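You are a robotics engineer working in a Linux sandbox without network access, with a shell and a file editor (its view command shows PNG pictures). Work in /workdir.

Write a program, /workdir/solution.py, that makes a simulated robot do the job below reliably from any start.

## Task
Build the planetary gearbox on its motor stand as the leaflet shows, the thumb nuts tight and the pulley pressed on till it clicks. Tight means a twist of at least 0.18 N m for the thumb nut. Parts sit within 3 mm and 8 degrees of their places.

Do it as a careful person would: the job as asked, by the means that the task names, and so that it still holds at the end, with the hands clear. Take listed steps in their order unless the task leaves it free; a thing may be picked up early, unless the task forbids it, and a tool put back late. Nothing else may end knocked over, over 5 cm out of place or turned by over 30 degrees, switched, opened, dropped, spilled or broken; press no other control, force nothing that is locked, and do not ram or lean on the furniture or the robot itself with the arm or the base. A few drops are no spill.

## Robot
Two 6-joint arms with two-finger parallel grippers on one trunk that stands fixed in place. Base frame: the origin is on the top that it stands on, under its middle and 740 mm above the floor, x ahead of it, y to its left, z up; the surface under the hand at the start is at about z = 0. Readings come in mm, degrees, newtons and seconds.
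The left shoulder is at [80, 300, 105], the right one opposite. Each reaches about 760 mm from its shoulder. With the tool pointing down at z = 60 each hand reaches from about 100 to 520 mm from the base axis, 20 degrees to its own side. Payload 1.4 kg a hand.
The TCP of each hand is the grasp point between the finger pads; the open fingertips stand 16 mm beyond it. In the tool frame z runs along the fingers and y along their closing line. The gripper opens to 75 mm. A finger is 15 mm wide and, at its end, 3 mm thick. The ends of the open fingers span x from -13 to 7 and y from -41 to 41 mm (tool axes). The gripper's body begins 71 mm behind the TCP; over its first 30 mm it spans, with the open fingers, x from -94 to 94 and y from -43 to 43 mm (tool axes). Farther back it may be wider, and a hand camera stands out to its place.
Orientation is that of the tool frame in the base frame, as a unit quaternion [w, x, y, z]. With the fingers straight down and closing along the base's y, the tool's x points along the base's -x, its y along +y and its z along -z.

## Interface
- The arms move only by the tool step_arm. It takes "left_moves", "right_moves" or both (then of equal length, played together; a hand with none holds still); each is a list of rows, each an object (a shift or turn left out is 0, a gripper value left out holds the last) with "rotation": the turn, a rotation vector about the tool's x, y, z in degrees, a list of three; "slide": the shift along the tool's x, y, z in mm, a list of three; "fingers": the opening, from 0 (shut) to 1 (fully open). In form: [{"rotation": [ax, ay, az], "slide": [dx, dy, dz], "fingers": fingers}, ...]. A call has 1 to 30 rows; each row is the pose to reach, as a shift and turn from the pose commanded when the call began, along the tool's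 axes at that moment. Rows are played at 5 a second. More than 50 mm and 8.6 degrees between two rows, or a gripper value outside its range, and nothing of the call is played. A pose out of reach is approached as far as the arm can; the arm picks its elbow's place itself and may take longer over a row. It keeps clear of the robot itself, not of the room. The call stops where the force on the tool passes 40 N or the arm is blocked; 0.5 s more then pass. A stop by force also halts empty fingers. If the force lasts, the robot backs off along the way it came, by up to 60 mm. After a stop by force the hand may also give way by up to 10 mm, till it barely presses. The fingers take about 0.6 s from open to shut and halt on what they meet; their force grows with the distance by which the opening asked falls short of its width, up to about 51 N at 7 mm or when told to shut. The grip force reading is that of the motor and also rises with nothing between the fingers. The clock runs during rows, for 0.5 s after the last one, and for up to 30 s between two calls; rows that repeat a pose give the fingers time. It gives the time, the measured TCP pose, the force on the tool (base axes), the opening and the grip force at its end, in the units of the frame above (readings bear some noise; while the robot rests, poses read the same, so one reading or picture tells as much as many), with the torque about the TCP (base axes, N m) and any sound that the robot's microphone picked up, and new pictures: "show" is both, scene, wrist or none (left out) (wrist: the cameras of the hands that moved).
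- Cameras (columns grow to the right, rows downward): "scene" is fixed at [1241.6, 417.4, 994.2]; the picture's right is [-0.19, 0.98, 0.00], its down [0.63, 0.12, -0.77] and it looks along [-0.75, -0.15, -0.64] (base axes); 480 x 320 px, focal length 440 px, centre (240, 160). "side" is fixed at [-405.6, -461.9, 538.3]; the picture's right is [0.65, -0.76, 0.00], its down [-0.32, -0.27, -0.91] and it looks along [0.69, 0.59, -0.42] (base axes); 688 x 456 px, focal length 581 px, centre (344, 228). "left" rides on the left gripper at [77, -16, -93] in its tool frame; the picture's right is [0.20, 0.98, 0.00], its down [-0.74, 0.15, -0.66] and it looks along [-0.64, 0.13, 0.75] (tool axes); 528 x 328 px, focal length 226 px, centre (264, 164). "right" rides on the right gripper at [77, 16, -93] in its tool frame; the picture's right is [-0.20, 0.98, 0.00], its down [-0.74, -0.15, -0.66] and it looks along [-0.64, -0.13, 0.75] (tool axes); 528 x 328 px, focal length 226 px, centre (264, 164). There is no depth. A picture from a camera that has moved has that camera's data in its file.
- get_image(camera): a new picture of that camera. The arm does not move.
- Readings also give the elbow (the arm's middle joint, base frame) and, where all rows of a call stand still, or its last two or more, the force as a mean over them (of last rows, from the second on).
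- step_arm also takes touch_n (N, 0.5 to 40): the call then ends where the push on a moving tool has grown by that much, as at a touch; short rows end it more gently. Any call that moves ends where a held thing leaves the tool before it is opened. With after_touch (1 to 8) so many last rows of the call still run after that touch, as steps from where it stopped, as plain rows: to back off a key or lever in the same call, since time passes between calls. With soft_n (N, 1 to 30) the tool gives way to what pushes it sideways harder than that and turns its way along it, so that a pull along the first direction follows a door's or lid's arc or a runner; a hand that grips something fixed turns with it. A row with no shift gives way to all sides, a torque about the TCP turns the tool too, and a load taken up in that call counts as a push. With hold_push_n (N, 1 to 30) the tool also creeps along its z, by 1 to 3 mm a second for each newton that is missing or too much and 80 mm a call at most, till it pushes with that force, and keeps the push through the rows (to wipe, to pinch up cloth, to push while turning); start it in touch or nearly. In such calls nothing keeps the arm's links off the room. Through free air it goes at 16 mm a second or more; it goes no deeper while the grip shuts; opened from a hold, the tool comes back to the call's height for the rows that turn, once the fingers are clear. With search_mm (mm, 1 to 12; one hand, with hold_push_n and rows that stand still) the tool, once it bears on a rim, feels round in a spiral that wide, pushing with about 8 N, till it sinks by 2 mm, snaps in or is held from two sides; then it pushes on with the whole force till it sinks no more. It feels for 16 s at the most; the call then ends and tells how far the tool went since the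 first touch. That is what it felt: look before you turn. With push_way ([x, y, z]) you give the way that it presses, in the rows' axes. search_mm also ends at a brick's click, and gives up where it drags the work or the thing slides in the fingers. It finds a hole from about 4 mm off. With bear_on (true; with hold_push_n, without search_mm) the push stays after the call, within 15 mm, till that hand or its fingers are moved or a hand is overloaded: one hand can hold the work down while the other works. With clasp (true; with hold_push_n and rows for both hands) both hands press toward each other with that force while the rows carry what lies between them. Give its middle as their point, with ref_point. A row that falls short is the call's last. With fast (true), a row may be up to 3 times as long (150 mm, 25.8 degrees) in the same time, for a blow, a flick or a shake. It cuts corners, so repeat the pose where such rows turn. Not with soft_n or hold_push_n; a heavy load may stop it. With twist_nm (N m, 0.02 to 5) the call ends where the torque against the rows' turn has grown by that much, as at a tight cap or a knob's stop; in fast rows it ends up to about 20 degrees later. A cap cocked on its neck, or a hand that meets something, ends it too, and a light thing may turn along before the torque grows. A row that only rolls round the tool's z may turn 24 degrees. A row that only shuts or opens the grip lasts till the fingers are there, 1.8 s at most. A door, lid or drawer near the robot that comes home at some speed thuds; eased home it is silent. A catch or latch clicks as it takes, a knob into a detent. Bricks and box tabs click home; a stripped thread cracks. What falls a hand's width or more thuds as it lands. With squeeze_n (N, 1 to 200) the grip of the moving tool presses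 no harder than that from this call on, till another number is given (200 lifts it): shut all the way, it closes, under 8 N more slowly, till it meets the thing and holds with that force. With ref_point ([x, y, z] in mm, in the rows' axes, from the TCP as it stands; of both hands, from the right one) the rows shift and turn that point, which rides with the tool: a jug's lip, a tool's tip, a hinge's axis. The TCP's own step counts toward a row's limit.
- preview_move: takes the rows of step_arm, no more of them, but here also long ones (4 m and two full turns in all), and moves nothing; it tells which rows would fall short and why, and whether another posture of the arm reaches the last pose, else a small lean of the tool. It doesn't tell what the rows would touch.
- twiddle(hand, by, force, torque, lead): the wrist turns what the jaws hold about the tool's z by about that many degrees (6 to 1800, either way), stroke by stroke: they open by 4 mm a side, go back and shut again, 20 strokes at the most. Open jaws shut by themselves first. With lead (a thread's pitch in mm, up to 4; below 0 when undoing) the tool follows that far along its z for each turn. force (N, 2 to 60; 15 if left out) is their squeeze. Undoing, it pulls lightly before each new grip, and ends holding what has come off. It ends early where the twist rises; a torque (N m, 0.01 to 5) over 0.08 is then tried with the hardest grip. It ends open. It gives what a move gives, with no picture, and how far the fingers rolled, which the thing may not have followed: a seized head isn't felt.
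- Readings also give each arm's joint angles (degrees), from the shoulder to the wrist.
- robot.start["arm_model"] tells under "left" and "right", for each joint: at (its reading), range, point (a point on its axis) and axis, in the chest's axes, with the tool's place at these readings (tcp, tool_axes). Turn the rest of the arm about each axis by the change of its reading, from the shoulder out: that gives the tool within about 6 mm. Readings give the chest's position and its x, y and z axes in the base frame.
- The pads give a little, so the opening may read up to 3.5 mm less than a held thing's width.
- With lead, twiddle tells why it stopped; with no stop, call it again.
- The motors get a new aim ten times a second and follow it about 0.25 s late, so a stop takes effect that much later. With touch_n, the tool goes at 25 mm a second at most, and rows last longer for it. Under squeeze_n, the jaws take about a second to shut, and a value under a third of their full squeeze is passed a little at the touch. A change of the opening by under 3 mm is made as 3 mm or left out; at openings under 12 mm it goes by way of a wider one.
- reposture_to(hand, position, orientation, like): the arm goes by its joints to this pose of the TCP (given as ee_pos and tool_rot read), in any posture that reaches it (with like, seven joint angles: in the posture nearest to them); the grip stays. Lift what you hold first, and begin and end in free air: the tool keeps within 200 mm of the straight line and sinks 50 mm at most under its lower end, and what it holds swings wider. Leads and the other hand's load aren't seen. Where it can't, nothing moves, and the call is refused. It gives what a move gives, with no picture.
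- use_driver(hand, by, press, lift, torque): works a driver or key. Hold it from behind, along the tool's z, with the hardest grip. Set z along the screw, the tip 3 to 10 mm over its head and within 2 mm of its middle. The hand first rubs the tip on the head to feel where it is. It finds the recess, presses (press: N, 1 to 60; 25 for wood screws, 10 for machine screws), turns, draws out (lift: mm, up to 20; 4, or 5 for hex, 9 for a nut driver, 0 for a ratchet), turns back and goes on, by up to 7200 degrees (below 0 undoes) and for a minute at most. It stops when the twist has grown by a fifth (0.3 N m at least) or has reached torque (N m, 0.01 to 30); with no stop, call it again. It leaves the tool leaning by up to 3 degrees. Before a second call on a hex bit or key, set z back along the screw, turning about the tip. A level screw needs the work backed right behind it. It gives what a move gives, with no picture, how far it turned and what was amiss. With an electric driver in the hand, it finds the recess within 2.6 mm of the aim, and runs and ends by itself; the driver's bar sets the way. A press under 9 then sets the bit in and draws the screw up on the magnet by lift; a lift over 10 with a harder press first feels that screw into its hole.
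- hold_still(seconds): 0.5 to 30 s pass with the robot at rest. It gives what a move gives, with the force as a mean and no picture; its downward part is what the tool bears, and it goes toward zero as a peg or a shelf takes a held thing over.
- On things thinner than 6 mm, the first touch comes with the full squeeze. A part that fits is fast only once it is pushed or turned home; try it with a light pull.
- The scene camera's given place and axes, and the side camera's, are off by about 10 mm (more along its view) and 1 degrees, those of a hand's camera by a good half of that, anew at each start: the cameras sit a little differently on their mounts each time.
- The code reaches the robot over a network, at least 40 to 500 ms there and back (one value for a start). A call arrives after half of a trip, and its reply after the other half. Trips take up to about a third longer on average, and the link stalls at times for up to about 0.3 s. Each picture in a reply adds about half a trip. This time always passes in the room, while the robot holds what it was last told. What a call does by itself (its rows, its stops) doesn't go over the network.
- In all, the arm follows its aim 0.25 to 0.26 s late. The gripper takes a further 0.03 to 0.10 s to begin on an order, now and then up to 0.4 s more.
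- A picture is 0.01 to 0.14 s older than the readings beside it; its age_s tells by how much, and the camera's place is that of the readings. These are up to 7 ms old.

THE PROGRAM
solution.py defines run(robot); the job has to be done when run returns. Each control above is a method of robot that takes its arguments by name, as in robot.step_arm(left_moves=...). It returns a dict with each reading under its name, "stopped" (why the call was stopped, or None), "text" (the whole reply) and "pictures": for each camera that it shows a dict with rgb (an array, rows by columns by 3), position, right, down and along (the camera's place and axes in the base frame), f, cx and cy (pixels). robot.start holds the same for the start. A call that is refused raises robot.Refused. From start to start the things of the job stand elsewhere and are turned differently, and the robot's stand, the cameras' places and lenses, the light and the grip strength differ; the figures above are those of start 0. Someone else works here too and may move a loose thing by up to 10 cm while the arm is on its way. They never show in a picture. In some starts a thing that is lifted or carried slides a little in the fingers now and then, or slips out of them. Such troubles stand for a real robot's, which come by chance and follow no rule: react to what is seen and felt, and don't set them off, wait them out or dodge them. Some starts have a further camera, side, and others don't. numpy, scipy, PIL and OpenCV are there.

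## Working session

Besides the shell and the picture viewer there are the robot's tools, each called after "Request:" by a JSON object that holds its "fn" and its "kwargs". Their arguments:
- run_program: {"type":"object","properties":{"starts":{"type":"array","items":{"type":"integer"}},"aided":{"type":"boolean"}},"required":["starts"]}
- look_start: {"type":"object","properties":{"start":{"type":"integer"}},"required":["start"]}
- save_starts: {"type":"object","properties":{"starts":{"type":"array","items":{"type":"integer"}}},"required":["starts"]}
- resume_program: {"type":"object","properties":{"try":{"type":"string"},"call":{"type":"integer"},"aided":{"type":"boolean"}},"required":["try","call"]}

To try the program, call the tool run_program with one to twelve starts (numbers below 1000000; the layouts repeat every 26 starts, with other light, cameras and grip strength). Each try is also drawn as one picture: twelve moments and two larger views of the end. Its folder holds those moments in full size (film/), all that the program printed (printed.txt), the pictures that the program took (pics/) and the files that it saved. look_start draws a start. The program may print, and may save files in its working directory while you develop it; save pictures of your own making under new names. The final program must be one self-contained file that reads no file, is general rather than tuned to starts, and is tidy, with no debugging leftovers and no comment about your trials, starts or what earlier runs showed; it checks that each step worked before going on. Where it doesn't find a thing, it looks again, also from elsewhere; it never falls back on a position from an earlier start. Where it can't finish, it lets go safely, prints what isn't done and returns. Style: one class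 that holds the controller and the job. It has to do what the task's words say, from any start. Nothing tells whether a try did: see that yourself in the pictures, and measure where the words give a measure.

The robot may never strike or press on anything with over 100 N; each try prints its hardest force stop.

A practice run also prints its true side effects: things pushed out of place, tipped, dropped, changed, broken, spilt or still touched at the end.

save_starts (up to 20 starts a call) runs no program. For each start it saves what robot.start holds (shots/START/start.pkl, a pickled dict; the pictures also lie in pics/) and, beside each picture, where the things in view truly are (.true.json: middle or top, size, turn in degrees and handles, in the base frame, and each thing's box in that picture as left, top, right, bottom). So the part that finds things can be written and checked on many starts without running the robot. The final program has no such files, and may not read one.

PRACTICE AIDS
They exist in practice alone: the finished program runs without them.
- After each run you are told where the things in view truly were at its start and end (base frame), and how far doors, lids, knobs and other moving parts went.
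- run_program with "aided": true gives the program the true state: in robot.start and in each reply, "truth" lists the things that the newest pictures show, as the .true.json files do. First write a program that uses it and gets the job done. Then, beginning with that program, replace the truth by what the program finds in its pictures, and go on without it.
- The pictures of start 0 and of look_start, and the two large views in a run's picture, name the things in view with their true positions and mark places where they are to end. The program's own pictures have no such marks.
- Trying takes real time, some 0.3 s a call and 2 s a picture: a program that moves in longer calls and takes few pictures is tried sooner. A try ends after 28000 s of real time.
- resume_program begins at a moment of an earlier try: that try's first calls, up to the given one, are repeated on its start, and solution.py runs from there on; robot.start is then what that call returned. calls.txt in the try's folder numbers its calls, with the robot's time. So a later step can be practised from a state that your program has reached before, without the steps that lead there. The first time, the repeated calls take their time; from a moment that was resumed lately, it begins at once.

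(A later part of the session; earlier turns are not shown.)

```bash
cd /workdir && wc -l src/*.py && cat src/a_head.py src/b_shapes.py
```

```text
    94 src/a_head.py
   215 src/b_shapes.py
   142 src/c_hand.py
   170 src/d_vision.py
   149 src/e_filter.py
   255 src/f_see.py
   265 src/g_move.py
    68 src/h_find.py
   313 src/i_hand.py
   119 src/j_nut.py
   108 src/k_run.py
     3 src/z_tail.py
  1901 total
"""Builds the planetary gearbox on its motor stand.

The hand cameras find the parts by colour and measure them by fitting edge
models. One Kalman filter holds the places of all parts and the errors of both
arms. Lengths are in mm, joint angles in degrees, small turns in radians.
"""
import functools
import itertools
from types import SimpleNamespace as Record

import cv2
import numpy as np
from scipy.sparse.csgraph import dijkstra
from scipy.spatial import cKDTree
from scipy.spatial.transform import Rotation

cv2.setNumThreads(1)

# ---------------------------------------------------------------- poses


def length(v):
    return np.sqrt(np.einsum('...i,...i', v, v))


def unit(v):
    return v / (length(v)[..., None] + 1e-12)


def wrap(angle, period):
    return (angle + period / 2) % period - period / 2


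def cross_matrix(v):
    return np.cross(np.eye(3), np.asarray(v)[..., None, :])


def pose(step):
    """The pose of a shift and a rotation vector, or the poses of many."""
    step = np.array(step, float)
    T = np.zeros(step.shape[:-1] + (4, 4))
    T[..., :3, :3] = Rotation.from_rotvec(step.reshape(-1, 6)[:, 3:]).as_matrix().reshape(T.shape[:-2] + (3, 3))
    T[..., :3, 3] = step[..., :3]
    T[..., 3, 3] = 1
    return T


def place(x=0., y=0., z=0., yaw=0.):
    x, y, z, yaw = np.broadcast_arrays(x, y, z, yaw)
    return pose(np.stack([x, y, z, 0 * x, 0 * x, np.radians(yaw)], -1))


def axes_pose(axes, origin):
    U, _, V = np.linalg.svd(np.transpose(axes))
    T = place(*origin)
    T[:3, :3] = U @ V
    return T


inv = np.linalg.inv


def gap(A, B):
    """The shift and rotation vector from pose A to pose B, in A's axes."""
    D = inv(A) @ B
    turn = Rotation.from_matrix(D[..., :3, :3].reshape(-1, 3, 3)).as_rotvec()
    return np.concatenate([D[..., :3, 3], turn.reshape(D.shape[:-2] + (3,))], -1)


def apply(T, points):
    return points @ np.swapaxes(T[..., :3, :3], -1, -2) + T[..., None, :3, 3]


def adjoint(T):
    R = T[:3, :3]
    return np.block([[R, cross_matrix(T[:3, 3]) @ R], [np.zeros((3, 3)), R]])


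def yaw_of(T):
    return np.degrees(np.arctan2(T[..., 1, 0], T[..., 0, 0]))


def tilt_of(T):
    return np.degrees(np.arccos(np.clip(T[..., 2, 2], -1, 1)))


def spread(*sigmas):
    """Variances of three shifts (mm) and three turns (degrees)."""
    return np.r_[sigmas[:3], np.radians(sigmas[3:])] ** 2


def polar(radius, angle):
    return np.stack([radius * np.cos(np.radians(angle)), radius * np.sin(np.radians(angle))], -1)


# ---------------------------------------------------------------- the parts

THIRDS = np.array([0., 120., 240.])
STUDS, PINS = polar(58, THIRDS), polar(30, THIRDS)
DECK, STAGE, STUD_TOP = 56., 24.5, 122.
# The leaflet's steps: the part, which earlier one carries it (0 is the stand), where on that one, how high and how
# turned, and how far above its seat it begins to engage. Carriers and planets are turned relative to the stand.
LEAFLET = [('carrier', 0, (0, 0), DECK, 60, 4.5), ('sun', 0, (0, 0), DECK + 4.5, 0, 13),
           *[('planet', 1, pin, 4.3, 15, 18.7) for pin in PINS], ('ring', 0, (0, 0), DECK, 0, 66),
           ('geared plate', 1, (0, 0), 18.8, 0, 4.5), ('carrier', 7, (0, 0), 4.3, 60, 19),
           *[('planet', 8, pin, 4.3, 15, 18.7) for pin in PINS], ('ring', 0, (0, 0), DECK + STAGE, 0, 41.5),
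           ('output plate', 8, (0, 0), 18.8, 0, 4.5), ('cover', 0, (0, 0), DECK + 2 * STAGE, 0, 17),
           *[('nut', 14, stud, 5, 0, 12) for stud in STUDS],
           ('bearing', 14, (0, 0), 5, 0, 24), ('pulley', 13, (0, 0), 21, 0, 15)]
# How far above its seat the sliding fit of a part ends; from there on it is screwed or pressed.
RELEASE = {'nut': 6., 'bearing': 18., 'pulley': 9.}
PITCH, TIGHT = 1., 0.18
MAT, PLAIN, RED, ORANGE, YELLOW, BLUE = range(6)
KINDRED = {PLAIN: [PLAIN], RED: [RED], BLUE: [BLUE], ORANGE: [ORANGE, YELLOW], YELLOW: [YELLOW, ORANGE]}


def circle(radius, at=(0, 0), n=36):
    return polar(radius, np.arange(n) * 360 / n) + at


def threefold(outline):
    return np.vstack([outline @ place(yaw=a)[:2, :2].T for a in THIRDS])


def triangle(reach, corner):
    return threefold(polar(corner, np.linspace(-60, 60, 9)) + (reach, 0))


def lugged_disc():
    return threefold(np.vstack([polar(8.05, np.linspace(-90, 90, 11)) + STUDS[0],
                                polar(53, np.linspace(8.74, 111.26, 28))]))


def loft(rings, hole=False, blind=False, creased=True, weight=1.):
    """A solid or a hole through stacked outlines; weight tells how well its edges show."""
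    return Record(rings=np.array(rings, float), hole=hole, blind=blind, creased=creased, weight=weight)


def prism(outline, *heights, **options):
    return loft([np.c_[outline, np.full(len(outline), z)] for z in heights], **options)


def post(radius, at, foot, top, chamfer, n=24, **options):
    profile = (radius, foot), (radius, top - chamfer), (radius - chamfer, top)
    return loft([np.c_[circle(r, at, n), np.full(n, z)] for r, z in profile], **options)


def teeth(count, root, tip, widths, foot, top, turn=0., weight=0.6):
    def section(z, narrowing, slope):
        side = np.array([[r, -w / 2 * narrowing, z + slope * k] for r, w, k in
                         zip((root, (root + tip) / 2, tip), widths, (0, 0.5, 1))])
        return np.vstack([side, side[::-1] * (1, -1, 1)])[::1 if tip > root else -1]
    rings = np.array([section(foot, 0.1, 1.4), section(foot + 1.8, 1, 0),
                      section(top - 1.8, 1, 0), section(top, 0.1, -1.4)])
    return [loft(apply(place(yaw=turn + 360 * i / count), rings), creased=False, weight=weight)
            for i in range(count)]


def gear(foot, top):
    return [prism(circle(12), foot, top)] + teeth(12, 12, 17.05, (3.7, 2.9, 1.7), foot, top)


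def holed_plate():
    return [prism(triangle(30, 9.2), 0, 4)] + [prism(circle(5.05, p, 24), 0, 4, hole=True) for p in PINS]


def stud_holes(top):
    return [prism(circle(3.3, s, 16), 0, top, hole=True) for s in STUDS]


def across(width, height, turns, at=(0, 0), cost=0.):
    """Grips: the middle, the fingertips' height, the turn of the closing line, the width and a cost."""
    return [(*at, height, turn, width, cost) for turn in turns]


def catalogue():
    """Every kind of part: its solids, colour, number, period of symmetry and grips."""
    any_way, tooth_gaps = np.arange(0, 360, 15), np.arange(15, 360, 30)
    gear_grips = across(33.5, 4.5, tooth_gaps) + across(33.5, 7.5, tooth_gaps, cost=0.7)
    arc = np.linspace(-26.6, 26.6, 4)
    window = np.vstack([polar(42.85, arc), polar(21, arc[::-1])])
    return {
        'stand': Record(
            colour=PLAIN, count=1, period=120, grips=[],
            lofts=[prism(triangle(58, 16), 0, 6, weight=0.5), prism(circle(30), 6, 48, weight=0),
                   prism(lugged_disc(), 48, DECK), prism(circle(17.7), DECK, DECK + 4.5),
                   post(5.55, (0, 0), DECK + 4.5, 73.2, 1.1, n=6)]
            + [prism(circle(7, s, 24), 6, 48, weight=0.3) for s in STUDS]
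            + [post(2.85, s, DECK, STUD_TOP, 0.8, weight=0.6) for s in STUDS]),
        'carrier': Record(
            colour=PLAIN, count=2, period=120,
            lofts=[prism(triangle(30, 9.2), 0, 4.2), prism(circle(18.15, n=48), 0, 4.2, hole=True)]
            + [post(4.85, p, 4.2, 23, 1.3, creased=False) for p in PINS],
            grips=[g for a, p in zip(THIRDS, PINS) for g in
                   across(61.7, 11, (a + 90, a + 270), -p / 2) + across(9.7, 9, any_way[::2], p, cost=3)]),
        'sun': Record(
            colour=YELLOW, count=1, period=60, grips=gear_grips,
            lofts=gear(0, 14) + [prism(circle(5.82, n=6), 0, 14, hole=True, weight=1.5)]),
        'planet': Record(
            colour=RED, count=6, period=30, grips=gear_grips,
            lofts=gear(0, 14) + [prism(circle(5.05, n=24), 0, 14, hole=True)]),
        'ring': Record(
            colour=BLUE, count=2, period=120,
            lofts=[prism(lugged_disc(), 0, STAGE), prism(circle(47.9, n=72), 0, STAGE, hole=True, weight=0.5)]
            + stud_holes(STAGE) + teeth(36, 47.9, 43, (4.8, 3.6, 1.9), 0, STAGE, weight=0.2),
            grips=[g for a in range(5, 360, 10) if abs(wrap(a, 120)) > 20
                   for z, cost in ((13, 0), (17.5, 1.5)) for g in across(11, z, (a, a + 180), polar(47.7, a), cost)]),
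        'geared plate': Record(
            colour=YELLOW, count=1, period=120, grips=across(33.5, 12.5, tooth_gaps),
            lofts=holed_plate() + [prism(circle(17.9, n=48), 4, 8.5, weight=0.4)] + gear(8.5, 23.5)),
        'output plate': Record(
            colour=ORANGE, count=1, period=120, grips=across(14, 18, any_way),
            lofts=holed_plate() + [post(7, (0, 0), 4, 35.7, 1, creased=False)]),
        'cover': Record(
            colour=PLAIN, count=1, period=120, grips=across(42, 6.5, any_way),
            lofts=[prism(lugged_disc(), 0, 5), prism(circle(21, n=48), 5, 13),
                   prism(circle(16.2, n=48), 5, 13, hole=True, blind=True), prism(circle(8.85), 0, 5, hole=True)]
            + stud_holes(5) + [prism(window @ place(yaw=a + 60)[:2, :2].T, 0, 5, hole=True) for a in THIRDS]),
        'nut': Record(
            colour=PLAIN, count=3, period=0, grips=across(25.5, 3.5, any_way),
            lofts=[prism(circle(7.1), 0, 4.3, weight=0.2), prism(circle(12.7), 4.3, 13.2),
                   prism(circle(4.6, n=16), 13.2, 13.3, weight=1.5),
                   prism(circle(3.2, n=16), 0, 13.3, hole=True, weight=1.5)]),
        'bearing': Record(
            colour=PLAIN, count=1, period=0, grips=across(32, 3, any_way),
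            lofts=[prism(circle(16.05, n=48), 0, 9), prism(circle(13.25), 8.9, 9, hole=True),
                   prism(circle(9.95), 8.9, 9), prism(circle(7.35), 0, 9, hole=True)]),
        'pulley': Record(
            colour=PLAIN, count=1, period=0, grips=across(40, 3, any_way),
            lofts=[prism(circle(20.1, n=48), 0, 1.5), prism(circle(17, n=48), 1.5, 16.5, weight=0.3),
                   prism(circle(20.1, n=48), 16.5, 18), prism(circle(7.35), 0, 18, hole=True)]),
    }


def edge_model(lofts, step=1.5):
    """Points on the edges of the solids, with their direction and the normals of both faces."""
    rows = []
    for solid in lofts:
        S = solid.rings[:, ::-1] if solid.hole else solid.rings
        N = np.roll(S, -1, 1)
        walls = unit(np.cross(N[:-1] - S[:-1] + N[1:] - S[1:], S[1:] - S[:-1] + N[1:] - N[:-1]))
        up = np.zeros_like(walls[:1]) + (0, 0, 1)
        faces = np.concatenate([up if solid.blind else -up, walls, up])
        for rim, group in (1, (S, N, faces[:-1], faces[1:])), (0, (S[:-1], S[1:], np.roll(walls, 1, 1), walls)):
            A, B, one, other = (x.reshape(-1, 3) for x in group)
            crease = ((one * other).sum(1) < 0.8) & bool(solid.creased and rim)
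            size = length(B - A)
            count = np.maximum(1, np.round(size / step)).astype(int)
            weight = solid.weight * np.minimum(size / count / step, 1) * np.where(one[:, 2] < -0.99, 0.5, 1)
            i = np.repeat(np.arange(len(A)), count * (size > 0.3) * (weight > 0))
            t = (np.arange(len(i)) - np.searchsorted(i, i) + 0.5) / count[i]
            rows.append(np.c_[A[i] + (B - A)[i] * t[:, None], unit(B - A)[i], one[i], other[i], crease[i], weight[i]])
    E = np.vstack(rows)
    return Record(points=E[:, :3], ways=E[:, 3:6], one=E[:, 6:9], other=E[:, 9:12],
                  crease=E[:, 12] > 0, weights=E[:, 13])


def build_shape(kind):
    """Adds to a catalogue entry its edges, half-millimetre voxels, surface and top faces."""
    shape = Record(**vars(kind), **vars(edge_model(kind.lofts)))
    corners = np.vstack([solid.rings.reshape(-1, 3) for solid in kind.lofts])
    shape.low, shape.high = corners.min(0) - 1, corners.max(0) + 1
    shape.radius, shape.height = length(corners[:, :2]).max(), corners[:, 2].max()
    shape.hull = np.vstack([solid.rings[:, ::2].reshape(-1, 3) for solid in kind.lofts if not solid.hole])
    V = np.zeros(np.ceil((shape.high - shape.low) * 2).astype(int)[::-1], np.uint8)
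    for solid in kind.lofts:
        levels = solid.rings[:, :, 2].mean(1)
        for k, z in enumerate(shape.low[2] + (np.arange(len(V)) + 0.5) / 2):
            if levels[0] <= z < levels[-1]:
                j = np.searchsorted(levels, z, 'right') - 1
                t = (z - levels[j]) / (levels[j + 1] - levels[j])
                outline = (solid.rings[j] * (1 - t) + solid.rings[j + 1] * t - shape.low)[:, :2]
                cv2.fillPoly(V[k], [np.round((outline * 2 - 0.5) * 16).astype(np.int32)], int(not solid.hole), shift=4)

    def core(voxels, size=3):
        inner = np.array([cv2.erode(layer, np.ones((size, size), np.uint8)) for layer in voxels])
        inner[1:-1] &= inner[:-2] & inner[2:]
        return inner

    coarse = np.ascontiguousarray(V[::2, ::2, ::2])
    surface = np.argwhere(coarse > core(coarse))[:, ::-1] + shape.low + 0.25
    shape.tree = cKDTree(surface)
    shape.sparse = surface[np.unique(np.floor(surface / 7), axis=0, return_index=True)[1]]
    top = (len(coarse) - coarse[::-1].argmax(0)) * coarse.any(0)
    top = top.astype(np.uint8)
    flat = np.argwhere((top > 0) & (cv2.erode(top, np.ones((3, 3))) == top))
    flat = flat[::len(flat) // 150 + 1]
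    shape.skin = np.c_[flat[:, ::-1], top[tuple(flat.T)] - 2] + shape.low + 0.25
    shape.voxels = core(V).view(bool)
    return shape


def hidden(shape, points, eye):
    """Which of the points the shape hides from the eye, all in the shape's frame."""
    rays = unit(eye - points)
    rays = np.where(np.abs(rays) < 1e-6, 1e-6, rays)
    a, b = (shape.low - points) / rays, (shape.high - points) / rays
    enter, leave = np.maximum(np.minimum(a, b).max(1), 0.6), np.maximum(a, b).min(1)
    result = np.zeros(len(points), bool)
    i = np.nonzero(leave > enter)[0]
    if len(i):
        samples = np.linspace(0, 1, int(min((leave - enter)[i].max() / 0.9 + 2, 110)))
        t = (enter[i, None] + (leave - enter)[i, None] * samples).astype(np.float32)
        start, way = np.float32(2 * (points[i] - shape.low)), np.float32(2 * rays[i])
        cells = [np.clip((start[:, c, None] + way[:, c, None] * t).astype(np.int32), 0, shape.voxels.shape[2 - c] - 1)
                 for c in (2, 1, 0)]
        result[i] = shape.voxels[tuple(cells)].any(1)
    return result
```

```bash
cd /workdir && cat src/j_nut.py src/k_run.py src/z_tail.py
```

```text
    # -- screwing a nut down

    def plan_strokes(self, seat):
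        """The arm and grip that give the longest clockwise stroke round a nut on its stud."""
        hold, axis, plans = self.holds['nut'][0], self.where(seat.parent) @ seat.T, []
        for arm, tilt in itertools.product(self.arms, np.unique(hold.tilt)):
            grips = place(z=1, yaw=-5. * np.arange(72)) @ hold.T[hold.tilt == tilt][0]
            costs, qs = self.rate(arm, axis @ grips, (0, seat.release), hold.opening, seat.part)
            blocked = np.nonzero(np.tile(np.isinf(costs), 2))[0]
            i = np.diff(blocked).argmax()
            free = np.arange(blocked[i] + 2, blocked[i + 1] - 1) % 72
            if len(free) > 12 and np.isfinite(self.rate(arm, axis @ grips[free[[len(free) // 2]]], (28,), hold.opening)[0]):
                plans.append(Record(arm=arm, seat=seat, grip=grips[free[0]], span=5. * (len(free) - 1), qs=qs[free],
                                    tilt=tilt, opening=hold.opening, drift=np.zeros((2, 3))))
        if not plans:
            raise RuntimeError('no hand has room to turn the nut')
        return max(plans, key=lambda plan: plan.span - 2 * abs(plan.tilt - 10) + 20 * (plan.arm is self.active))

    def round_nut(self, plan, angles):
        """The tool's poses at the nut, so many degrees into the stroke."""
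        seat = plan.seat
        return self.where(seat.parent) @ seat.T @ place(z=seat.release, yaw=-angles) @ plan.grip

    def stroke(self, plan, start, end):
        """Joint angles for a quick turn round the nut that make up for friction and for what earlier ones missed by."""
        count = int(abs(end - start) / 24) + 2
        angles = start + (end - start) * np.clip((np.arange(1, count + 1) - 0.5) / (count - 1), 0, 1)
        drift = np.c_[1 - angles / plan.span, angles / plan.span] @ plan.drift
        path = self.joints(plan.arm, place(*-drift.T) @ self.round_nut(plan, angles),
                           plan.qs[np.round(angles / 5).astype(int)])[0]
        return path + FRICTION * np.tanh(np.gradient(path, axis=0) / 0.15)

    def check_stroke(self, plan, angle):
        """Looks at the nut from between the open fingers and notes how far the hand has drifted off it."""
        arm, nut = plan.arm, plan.seat.part
        self.look(arm)
        if nut.misses > 3:
            raise RuntimeError('the nut is not seen on its stud')
        point = inv(plan.grip)[:, 3]
        miss = ((self.where(arm) - self.round_nut(plan, angle)) @ point)[:3]
        self.trace('stroke %d %s' % (angle, miss.round(1)))
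        plan.drift[int(angle > 0)] += np.clip(0.6 * miss, -3, 3)

    def run_down(self, plan, degrees):
        """Spins the nut with a grip so light that it slips once the nut is down."""
        arm, seat, angle = plan.arm, plan.seat, plan.span / 2
        light = self.holds['nut'][0].width - 2.5
        while degrees > 0:
            self.play(arm, self.stroke(plan, angle, 0), plan.opening, fast=True)
            self.check_stroke(plan, 0)
            path = self.stroke(plan, 0, plan.span)
            path = np.vstack([self.aimed(arm), path, path[-1], path[-1]])
            if not self.play(arm, path, [light] * (len(path) - 1) + [plan.opening], fast=True):
                raise RuntimeError('the stroke round the nut was stopped: %s' % self.reply['stopped'])
            angle, degrees = plan.span, degrees - (plan.span - 5)
            seat.release = max(seat.release - PITCH * plan.span / 360, 0)
            seat.part.T = seat.T @ place(z=seat.release)
            self.reset(seat.part, spread(0.3, 0.3, 0.7, 0.3, 0.3, 0.01))
            self.loosen(self.stand, 0.7, 0.7, 0, 0, 0, 0.7)
            self.check_stroke(plan, angle)
        self.play(arm, self.stroke(plan, angle, plan.span / 2), plan.opening, fast=True)

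    def tighten(self, plan):
        """Grips hard, leans on the nut so that the stand stays put, and turns it in steps; gives the twist felt."""
        arm, first = plan.arm, plan.span / 2 - 27
        self.glide(arm, self.round_nut(plan, first), speed=12, calm=8)
        self.fingers(arm, 0)
        axis = self.where(plan.seat.parent) @ plan.seat.T
        push = 16 * self.pushing(arm, axis[:3, 3])[0]
        goals = axis @ place(yaw=-6. * np.arange(10)) @ inv(axis) @ self.where(arm)
        path, twists = self.joints(arm, goals, arm.q)[0] + push, [0.]
        self.play(arm, np.array([arm.q + push / 2, path[0]]))
        for q in path[1:]:
            ran = self.play(arm, q[None])
            twists.append(self.reply[arm.side + '_moment'][2])
            if not ran or np.mean(twists[-2:]) > 2 * TIGHT or (len(twists) > 5 and max(twists) < TIGHT):
                break
        self.trace('twists %s' % twists)
        self.play(arm, np.array([(self.aimed(arm) + arm.q) / 2, arm.q, arm.q]), [0, 0, plan.opening])
        self.loosen(self.stand, 1, 1, 0, 0, 0, 3)
        self.look(arm)
        return np.convolve(twists, (0.5, 0.5)).max()

    def screw(self, seat):
        """Runs the nut down its stud and tightens it."""
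        plan = self.plan_strokes(seat)
        arm = plan.arm
        self.trace('strokes %s tilt %d span %d' % (arm.side, plan.tilt, plan.span))
        goal = self.round_nut(plan, plan.span / 2)
        self.go(arm, place(z=28 - seat.release) @ goal, plan.qs[len(plan.qs) // 2], plan.opening)
        self.look(arm)
        self.glide(arm, self.round_nut(plan, plan.span / 2))
        for _ in range(4):
            self.run_down(plan, 360 * seat.release / PITCH + 100)
            if self.tighten(plan) > 1.5 * TIGHT:
                return self.raise_by(arm, 28)
        raise RuntimeError('the nut does not get tight')

    def square_up(self):
        """Turns the gearbox back by the cover's boss where the work on the nuts has dragged it round."""
        cover = self.built[14]
        seat = self.make_seat('cover', self.stand, cover.T, 5.)
        for _ in range(3):
            turned = wrap(yaw_of(self.stand.T) - self.heading, 120)
            if abs(turned) < 14:
                return
            self.weigh_seat(seat)
            plan = self.approach(self.plan_grip(cover, seat, self.arms), seat)
            arm, before = plan.arm, self.stand.T
            self.shut_on(plan)
            turns = place(yaw=-np.linspace(0, np.clip(turned, -20, 20), 12))
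            start = self.where(arm)
            self.play(arm, self.joints(arm, before @ turns @ inv(before) @ start, arm.q)[0])
            self.stand.T = before @ place(yaw=yaw_of(self.where(arm) @ inv(start)))
            self.loosen(self.stand, 2, 2, 0, 0, 0, 3)
            self.play(arm, np.array([arm.q] * 3), [0, 0, plan.hold.opening])
            self.raise_by(arm, 30)
            self.look(arm)

    # -- the whole job

    @staticmethod
    def make_seat(kind, parent, T, entry):
        """A part's place on another, with what the attempts at filling it have learnt."""
        release = RELEASE.get(kind, 0.)
        return Record(kind=kind, parent=parent, T=T, entry=entry, release=release,
                      lifts=(release * (kind != 'pulley'), entry + HOVER), detour=8., failed_grips=[],
                      part=None, near=None, placed=False, clicked=False)

    def next_seat(self):
        kind, base, at, height, turn, entry = LEAFLET[len(self.built) - 1]
        parent = self.built[base]
        if kind in ('planet', 'carrier'):
            turn += wrap(yaw_of(self.stand.T) - yaw_of(self.where(parent)), self.shapes[kind].period)
        return self.make_seat(kind, parent, place(*at, height, turn), entry)

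    def install(self, seat):
        """One attempt at a step of the leaflet, going on from where the last one ended."""
        if not seat.placed:
            self.insert(next((arm for arm in self.arms if arm.load), None) or self.fetch(seat), seat)
        if seat.kind == 'nut' and self.misfit(seat.part, seat)[2] < seat.release + SEATED + 1:
            self.screw(seat)
        elif seat.kind == 'bearing' and self.misfit(seat.part, seat)[2] > 1.2:
            self.push_home(seat)
        elif seat.kind == 'pulley' and not seat.clicked:
            self.push_home(seat)
            if not seat.clicked:
                raise RuntimeError('the pulley has not clicked')
        miss = self.misfit(seat.part, seat)
        if length(miss[:2]) > 4 or not -4 < miss[2] < SEATED or length(miss[3:5]) > 0.08:
            seat.placed = seat.kind in RELEASE and length(miss[:2]) < 4 and miss[2] < seat.entry - 3
            raise RuntimeError('the %s does not sit in its place' % seat.kind)
        self.assume(seat.parent, seat.part, seat.T, 0.2, 0.2, 0.6, 0.2, 0.2, 90)
        self.built.append(seat.part)

    def trace_fall(self, arm, seat):
        """Looks whether a part that slipped out fell onto its seat; else it will be looked for under the hand."""
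        part, arm.load = arm.load, None
        seat.near = self.where(part)[:3, 3]
        over_seat = length(self.misfit(part, seat)[:2]) < 12
        part.T, part.parent, part.slack = seat.T @ place(z=seat.release), seat.parent, IN_SEAT
        self.fingers(arm, min(arm.grip_width + 8, FULL_OPENING))
        self.get_clear(arm)
        for lift in (seat.release, seat.entry) * int(over_seat):
            part.T = seat.T @ place(z=lift)
            self.reset(part, spread(1, 1, 2.5, 2, 2, 4))
            if part in self.look(arm) and part.score > 0.42:
                seat.placed = self.misfit(part, seat)[2] < seat.release + SEATED
                return
        self.forget(part)

    def recover(self, seat, regrip):
        """Gets the hands clear of whatever they met and takes stock; regrip puts a held part down."""
        for arm in self.arms:
            if self.slipped(arm):
                self.trace_fall(arm, seat)
        arm = self.active
        if not arm.load:
            self.fingers(arm, min(arm.width + 12, FULL_OPENING))
        self.get_clear(arm)
        self.look(arm)
        for arm in self.arms:
            if arm.load and regrip:
                self.set_aside(arm, seat)

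    def attempt(self, name, action):
        try:
            action()
            return True
        except self.troubles as trouble:
            print('%s: %s.' % (name, trouble))
            return False

    def persist(self, name, action, attempts):
        """Does an action, recovering and trying anew while it fails; tells whether it was done."""
        for count in range(attempts):
            if self.attempt(name, action):
                return True
            self.attempt(name, lambda: self.recover(self.seat, regrip=count % 2 == 1))
        return False

    def next_step(self):
        """Does the leaflet's next step; tells whether it worked."""
        self.seat = self.next_seat()
        if self.seat.kind == 'sun':
            self.heading = yaw_of(self.stand.T)
        if self.seat.kind == 'bearing':
            self.persist('Squaring the stand', self.square_up, 2)
        return self.persist('Step %d (%s)' % (len(self.built), self.seat.kind), lambda: self.install(self.seat), 8)

    def withdraw(self):
        """Leaves both hands empty and drawn in."""
        for arm in self.arms:
            if arm.load:
                self.set_aside(arm, self.seat)
        for arm in self.arms:
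            self.travel(arm, self.drawn_in(arm, arm.q[0]))

    def run(self):
        going = self.attempt('Setting out', self.wake) and self.persist('Finding the parts', self.survey, 3)
        while going and len(self.built) <= len(LEAFLET):
            going = self.next_step()
        if not self.persist('Drawing back', self.withdraw, 3):
            print('Not done: the hands are not drawn back.')
        missing = [step[0] for step in LEAFLET[max(len(self.built) - 1, 0):]]
        print('Not done: %s.' % ', '.join(missing) if missing else 'The gearbox is built.')

def run(robot):
    Job(robot).run()
```

```bash
cd /workdir && cat src/c_hand.py src/e_filter.py
```

```text
# ---------------------------------------------------------------- the robot

JOINTS = [0, 1, 3, 4, 5, 6]
FRICTION = np.array([0.3, 0.8, 0.5, 0.6, 0.75, 0.45])  # degrees of command that a joint ignores
STIFFNESS = np.array([80, 80, 80, 10, 10, 10]) * 1000.  # N mm a radian
FULL_OPENING = 75.
TILTS = (-28, -15, 0, 10, 20, 30, 38, 45)
DOWN = np.diag([-1., 1., -1., 1.])
# Sections of a finger in the tool frame: z, back and front x, inner and outer y.
FINGER = np.array([[-63, -84.4, 0.0, 3.9, 29.3], [-51, -67.0, 4.4, 3.2, 25.1], [-36, -51.2, 6.4, 2.4, 17.1],
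                   [-21, -37.5, 6.0, 1.3, 11.0], [-9, -26.7, 5.5, 0.6, 7.0], [-1, -19.8, 5.8, 0.2, 5.6],
                   [5, -14.2, 5.8, 0, 4.5], [10, -9.7, 5.9, 0, 3.6], [15, -5.0, 5.8, 0, 2.7]])
TIP = np.array([0.4, 0., 15.])
PINCH = np.array([-1.5, 0., 10.])
# Spheres (x, y, z, radius) round the gripper's body, and round the mast between the arms.
GRIPPER = np.array([[-44, 0, -130, 42], [-44, 0, -90, 32], [25, 0, -115, 16]]
                   + [[x, y, -82, 22] for x in (-74, -44, -12) for y in (-28, 0, 28)], float)
MAST = np.array([[*p, 25, 27] for p in circle(27, n=8)] + [[0, 0, 75, 45]]
                + [[-0.3 * (z - 70), 0, z, 30] for z in range(110, 660, 25)], float)
# The coarse hulls by which the robot keeps a hand off itself: spheres on the hand (the camera's as on the right one)
# and on a finger, and rods (two ends and a radius) on the mast.
HAND_HULL = np.array([[-49, 0, -191, 46], [-26, 0, -79, 49], [-82, -27, -74, 24], [-82, 27, -74, 24],
                      [87, 17, -111, 19], [88, 32, -102, 7]], float)
FINGER_HULL = np.array([[-5, -1, -12, 21], [-2, 15, -56, 19], [-61, -2, -60, 38]], float)
MAST_HULL = np.array([[-3, 0, 30, -3, 0, 32, 48], [10, 0, 77, -219, 0, 591, 16]], float)


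def finger_rings(opening):
    rings = np.array([[[back, inner, z], [front, inner, z], [front, outer, z], [back, 0.8 * outer + 0.2 * inner, z]]
                      for z, back, front, inner, outer in FINGER]) + (0, opening / 2, 0)
    return rings, (rings * (1, -1, 1))[:, ::-1]


@functools.cache
def finger_spheres(opening):
    """Points on both fingers' surfaces, closer together towards the tips."""
    spheres = []
    for z in np.r_[np.arange(-63, -20, 7), np.arange(-16, 0, 4), 3, 6, 9, 12, 15]:
        back, front, inner, outer = (np.interp(z, FINGER[:, 0], FINGER[:, c]) for c in range(1, 5))
        radius = (outer - inner) / 2
        middle = opening / 2 + inner + radius
        row = np.linspace(back + radius, front - radius, int((front - back) / (radius + 1.5)) + 1)
        spheres += [[x, side * middle, min(z, TIP[2] - radius), radius] for x in row for side in (-1, 1)]
    return np.array(spheres)


def leant(tilt):
    """The tool's turn when it points down, leant about its closing line so that it reaches farther."""
    return DOWN @ pose([0, 0, 0, 0, -np.radians(tilt), 0])


def holds_of(shape):
    """The tool's poses in a part's frame, grouped by width; poses alike by the part's symmetry share a number."""
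    corners, holds = finger_rings(0)[0].reshape(-1, 3), []
    for width in sorted({grip[4] for grip in shape.grips}):
        opening, rows, keys = min(width + 14, FULL_OPENING), [], {}
        fingers = finger_spheres(round(opening))
        for (x, y, z, turn, _, cost), tilt in itertools.product([g for g in shape.grips if g[4] == width], TILTS):
            lean = leant(tilt) @ place(*-PINCH)
            T = place(x, y, z - apply(lean, corners)[:, 2].min(), turn - 90) @ lean
            back = turn - turn % shape.period if shape.period else turn
            key = (*np.round(place(yaw=-back)[:2, :2] @ (x, y) + 0.001), z, turn - back, tilt)
            if (shape.tree.query(apply(T, fingers[:, :3]))[0] - fingers[:, 3]).min() > 0.8:
                rows.append((T, tilt, cost, shape.height - z, keys.setdefault(key, len(keys))))
        T, tilt, cost, depth, alike = map(np.array, zip(*rows))
        holds.append(Record(T=T, tilt=tilt, cost=cost, depth=depth.max(), alike=alike, width=width, opening=opening))
    return holds


def within_row_limits(start, poses, pace):
    """The poses, with more put before any that is farther off than one row may go, and which pose each leads to."""
    rows, sources = [], []
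    for i, (before, after) in enumerate(zip([start, *poses], poses)):
        step = gap(before, after)
        count = int(max(length(step[:3]) / 49, np.degrees(length(step[3:])) / 8.4) / pace) + 1
        rows += list(before @ pose(np.linspace(0, 1, count + 1)[1:, None] * step))
        sources += [i] * count
    return np.array(rows), sources


def chain(arm, q):
    """How each link is displaced from the arm model's posture, at joint angles q."""
    angle = np.radians(q - arm.at)[..., None, None]
    R = np.eye(3) + np.sin(angle) * arm.cross + (1 - np.cos(angle)) * (arm.cross @ arm.cross)
    T = np.zeros(R.shape[:-2] + (4, 4))
    T[..., :3, :3], T[..., 3, 3] = R, 1
    T[..., :3, 3] = arm.pivots - (R @ arm.pivots[..., None])[..., 0]
    for j in range(1, 6):
        T[..., j, :, :] = T[..., j - 1, :, :] @ T[..., j, :, :]
    return T


def hand_hull(arm, q, opening):
    """The centres and radii of the hand's coarse hull at joint angles q."""
    finger = FINGER_HULL + (0, opening / 2, 0, 0)
    spheres = np.vstack([HAND_HULL * (1, np.sign(arm.told[1, 3]), 1, 1), finger, finger * (1, -1, 1, 1)])
    return apply(chain(arm, q)[..., 5, :, :] @ arm.home, spheres[:, :3]), spheres[:, 3]


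def arm_hull(arm, q):
    """The rods round an arm's foot, shoulder and upper arm at joint angles q."""
    links = chain(arm, q) @ inv(chain(arm, np.zeros(6))) @ arm.foot
    rods = [(arm.foot, (0, -69, 37), (0, 69, 37), 39), (arm.foot, (0, 0, 96), (0, 0, 98), 54),
            (links[..., 0, :, :], (-17, -9, 130), (22, 0, 98), 39),
            (links[..., 1, :, :], (24, 0, 112), (-7, 0, 351), 37)]
    return [(*np.moveaxis(apply(T, np.array([a, b], float)), -2, 0), radius) for T, a, b, radius in rods]


def from_rod(points, a, b, radius):
    offsets, way = points - a[..., None, :], (b - a)[..., None, :]
    along = np.clip((offsets * way).sum(-1) / (way * way).sum(-1), 0, 1)
    return length(offsets - along[..., None] * way) - radius


def joint_twists(arm, links, about):
    """How the point about moves and the tool turns for a radian of each joint."""
    axes = (links[..., :3, :3] @ arm.axes[..., None])[..., 0]
    pivots = (links[..., :3, :3] @ arm.pivots[..., None])[..., 0] + links[..., :3, 3]
    return np.swapaxes(np.concatenate([np.cross(axes, about[..., None, :] - pivots), axes], -1), -1, -2)


def solve_joints(arm, goals, q, low, high, firmness=200., rounds=25):
    """Joint angles for tool poses, begun at q, and by how much they miss; firmness weighs the turn."""
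    q = np.clip(np.broadcast_to(q, goals.shape[:-2] + (6,)), low, high)
    weights = np.array([1, 1, 1, firmness, firmness, firmness])
    for _ in range(rounds):
        links = chain(arm, q)
        T = links[..., 5, :, :] @ arm.home
        miss = (T[..., :3, :3] @ gap(T, goals).reshape(q.shape[:-1] + (2, 3, 1))[..., 0].swapaxes(-1, -2))
        miss = miss.swapaxes(-1, -2).reshape(q.shape) * weights
        if np.abs(miss).max() < 0.01:
            break
        J = joint_twists(arm, links, T[..., :3, 3]) * weights[:, None]
        pull = (miss[..., None, :] @ J)[..., 0, :]
        J = J * ~(((q <= low) & (pull < 0)) | ((q >= high) & (pull > 0)))[..., None, :]
        Jt = np.swapaxes(J, -1, -2)
        damping = (20 + 10 * length(miss))[..., None, None] * np.eye(6)
        step = np.degrees(np.linalg.solve(Jt @ J + damping, Jt @ miss[..., None]))[..., 0]
        q = np.clip(q + step / np.maximum(1, np.abs(step).max(-1, keepdims=True) / 25), low, high)
    return q, length(miss)


# ---------------------------------------------------------------- the job

SLOTS = 44
CELL = 10.
HOVER = 14.
SEATED = 2.6  # a part that seems no higher than this over its seat is home
# How a part may have shifted unnoticed since it was last seen.
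ON_MAT, IN_SEAT = np.diag(spread(2, 2, 0, 0, 0, 3)), np.diag(spread(0.2, 0.2, 0.2, 0.2, 0.2, 2))
GRID = np.stack(np.meshgrid(np.arange(-700, 1000, CELL), np.arange(-1100, 1100, CELL), [0.], indexing='ij'), -1)[:, :, 0]


def cell_of(points):
    cells = np.round((points[..., :2] - GRID[0, 0, :2]) / CELL).astype(int)
    return tuple(np.moveaxis(np.clip(cells, 0, np.array(GRID.shape[:2]) - 1), -1, 0))


class Job:
    """The controller and the job. A step that fails and may be tried anew raises RuntimeError."""

    def __init__(self, robot):
        self.robot = robot
        self.shapes = {kind: build_shape(entry) for kind, entry in catalogue().items()}
        self.holds = {kind: holds_of(shape) for kind, shape in self.shapes.items()}
        self.covariance = np.zeros((6 * SLOTS, 6 * SLOTS))
        self.troubles = (RuntimeError, ValueError, cv2.error, robot.Refused)
        self.nodes, self.parts, self.built, self.stand, self.seat = [], [], [], None, None
        self.active, self.heard, self.spent, self.node_count, self.heading = None, '', set(), 0, 0.
        self.mat = np.zeros(GRID.shape[:2], bool)
        self.sharpness, self.searched = np.zeros((2,) + self.mat.shape)
        self.off_mat = np.zeros(self.mat.shape)
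        self.random = np.random.default_rng(0)
        self.arms = [self.make_arm(side, robot.start) for side in ('left', 'right')]
        self.note(robot.start)

    def make_arm(self, side, start):
        model, chest = start['arm_model'][side], np.array(start['chest position'])
        pivots, axes = np.array(model['point'])[JOINTS] + chest, unit(np.array(model['axis'])[JOINTS])
        low, high = np.array(model['range'])[JOINTS].T
        low[2] = 10
        foot = place(*pivots[0, :2])
        told = inv(self.read_pose(start, side)) @ make_view(start['pictures'][side]).told
        at = np.array(model['at'])[JOINTS]
        return self.add_node(
            np.eye(4), None, (0.5, 0.5, 0.5, 0.2, 0.2, 0.2), side=side, at=at, q=at, pivots=pivots, axes=axes,
            cross=cross_matrix(axes), low=low, high=high, foot=foot, told=told, mount=told, load=None,
            home=axes_pose(model['tool_axes'], model['tcp'] + chest), command=self.read_pose(start, side),
            mat_colour=np.array([-0.27, -0.16]),
            base=self.add_node(foot, None, (8, 8, 6, 0.3, 0.3, 0.3)),
            wrist=self.add_node(np.eye(4), None, (1.2, 1, 2, 0.4, 0.4, 0.4)),
            zeros=self.add_node(None, None, (1, 0.7, 0.7, 2.5, 2.5, 3.5), angles=np.zeros(6)))

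    # -- the filter: every node is a pose relative to its parent, or an arm's joint zeros

    def add_node(self, T, parent, sigmas, **more):
        slot = min(set(range(SLOTS)) - {node.slot for node in self.nodes})
        self.node_count += 1
        node = Record(number=self.node_count, slot=slot, span=slice(6 * slot, 6 * slot + 6), T=T, parent=parent, **more)
        self.nodes.append(node)
        self.reset(node, spread(*sigmas) if T is not None else np.radians(sigmas) ** 2)
        return node

    def reset(self, node, variances):
        self.covariance[node.span] = self.covariance[:, node.span] = 0
        self.covariance[node.span, node.span] = np.diag(variances)

    def loosen(self, node, *sigmas):
        self.covariance[node.span, node.span] += np.diag(spread(*sigmas))

    def links(self, arm, q):
        return arm.base.T @ inv(arm.foot) @ chain(arm, q + arm.zeros.angles)

    def tool(self, arm, q):
        """Where the tool truly is at the joint readings q."""
        return self.links(arm, q)[..., 5, :, :] @ arm.home @ arm.wrist.T @ arm.T

    def joints(self, arm, goals, q, margin=0.5, **options):
        """The joint readings at which the tool is truly at the goals, and by how much it misses."""
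        zeros = arm.zeros.angles
        goals = arm.foot @ inv(arm.base.T) @ goals @ inv(arm.wrist.T @ arm.T)
        q, miss = solve_joints(arm, goals, q + zeros, arm.low + zeros + margin, arm.high + zeros - margin, **options)
        return q - zeros, miss

    def where(self, node):
        if node is None:
            return np.eye(4)
        return self.tool(node, node.q) if node in self.arms else self.where(node.parent) @ node.T

    def twists(self, node):
        """How each of the filter's states moves a node, in the base frame."""
        J = np.zeros((6, 6 * SLOTS)) if node is None or node in self.arms else self.twists(node.parent)
        if node is not None:
            J[:, node.span] = adjoint(self.where(node))
        if node in self.arms:
            J[:, node.wrist.span] = J[:, node.span]
            J[:, node.base.span] = adjoint(node.base.T)
            J[:, node.zeros.span] = joint_twists(node, self.links(node, node.q), np.zeros(3))
        return J

    def relation(self, frame, node):
        """A node's pose in a frame (or for an arm, in its camera's), and how the states move it there."""
        origin, W = self.where(frame) @ getattr(frame, 'mount', np.eye(4)), self.where(node)
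        return inv(origin) @ W, adjoint(inv(W)) @ (self.twists(node) - self.twists(frame))

    def absorb(self, frame, node, measured, info, force=0.):
        """Updates all states by one measurement of a node's pose in a frame."""
        total = np.zeros(6 * SLOTS)
        for _ in range(4):
            T, J = self.relation(frame, node)
            PJ = self.covariance @ J.T
            gain = PJ @ inv(np.eye(6) + info @ J @ PJ)
            steps = (gain @ (force + info @ (gap(T, measured) + J @ total)) - total).reshape(-1, 6)
            total += steps.ravel()
            poses = pose(steps)
            for other in self.nodes:
                if other.T is None:
                    other.angles = other.angles + np.degrees(steps[other.slot])
                else:
                    other.T = other.T @ poses[other.slot]
            if np.abs(steps).max() < 2:
                break
        self.covariance -= gain @ info @ PJ.T
        self.covariance = (self.covariance + self.covariance.T) / 2

    def anchor(self, node, parent, turn=0.):
        """Hands a node to another parent, or turns it about its axis, keeping what is known of it."""
        W = self.where(node) @ place(yaw=turn)
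        F = np.eye(6 * SLOTS)
        F[node.span] = adjoint(inv(W)) @ (self.twists(node) - self.twists(parent))
        self.covariance = F @ self.covariance @ F.T
        node.T, node.parent = inv(self.where(parent)) @ W, parent

    def assume(self, frame, node, T, *sigmas):
        self.absorb(frame, node, T, np.diag(1 / spread(*sigmas)))

    def add_part(self, kind, T, parent=None, sigmas=(150, 150, 0.05, 0.05, 0.05, 10)):
        part = self.add_node(T, parent, sigmas, kind=kind, shape=self.shapes[kind],
                             turn_known=False, sharpest=0., misses=0, slack=ON_MAT)
        self.parts.append(part)
        return part

    def forget(self, part):
        self.reset(part, np.zeros(6))
        self.parts.remove(part)
        self.nodes.remove(part)

    def loose(self, kind=None):
        return [part for part in self.parts if part.parent is None and kind in (None, part.kind)]
```

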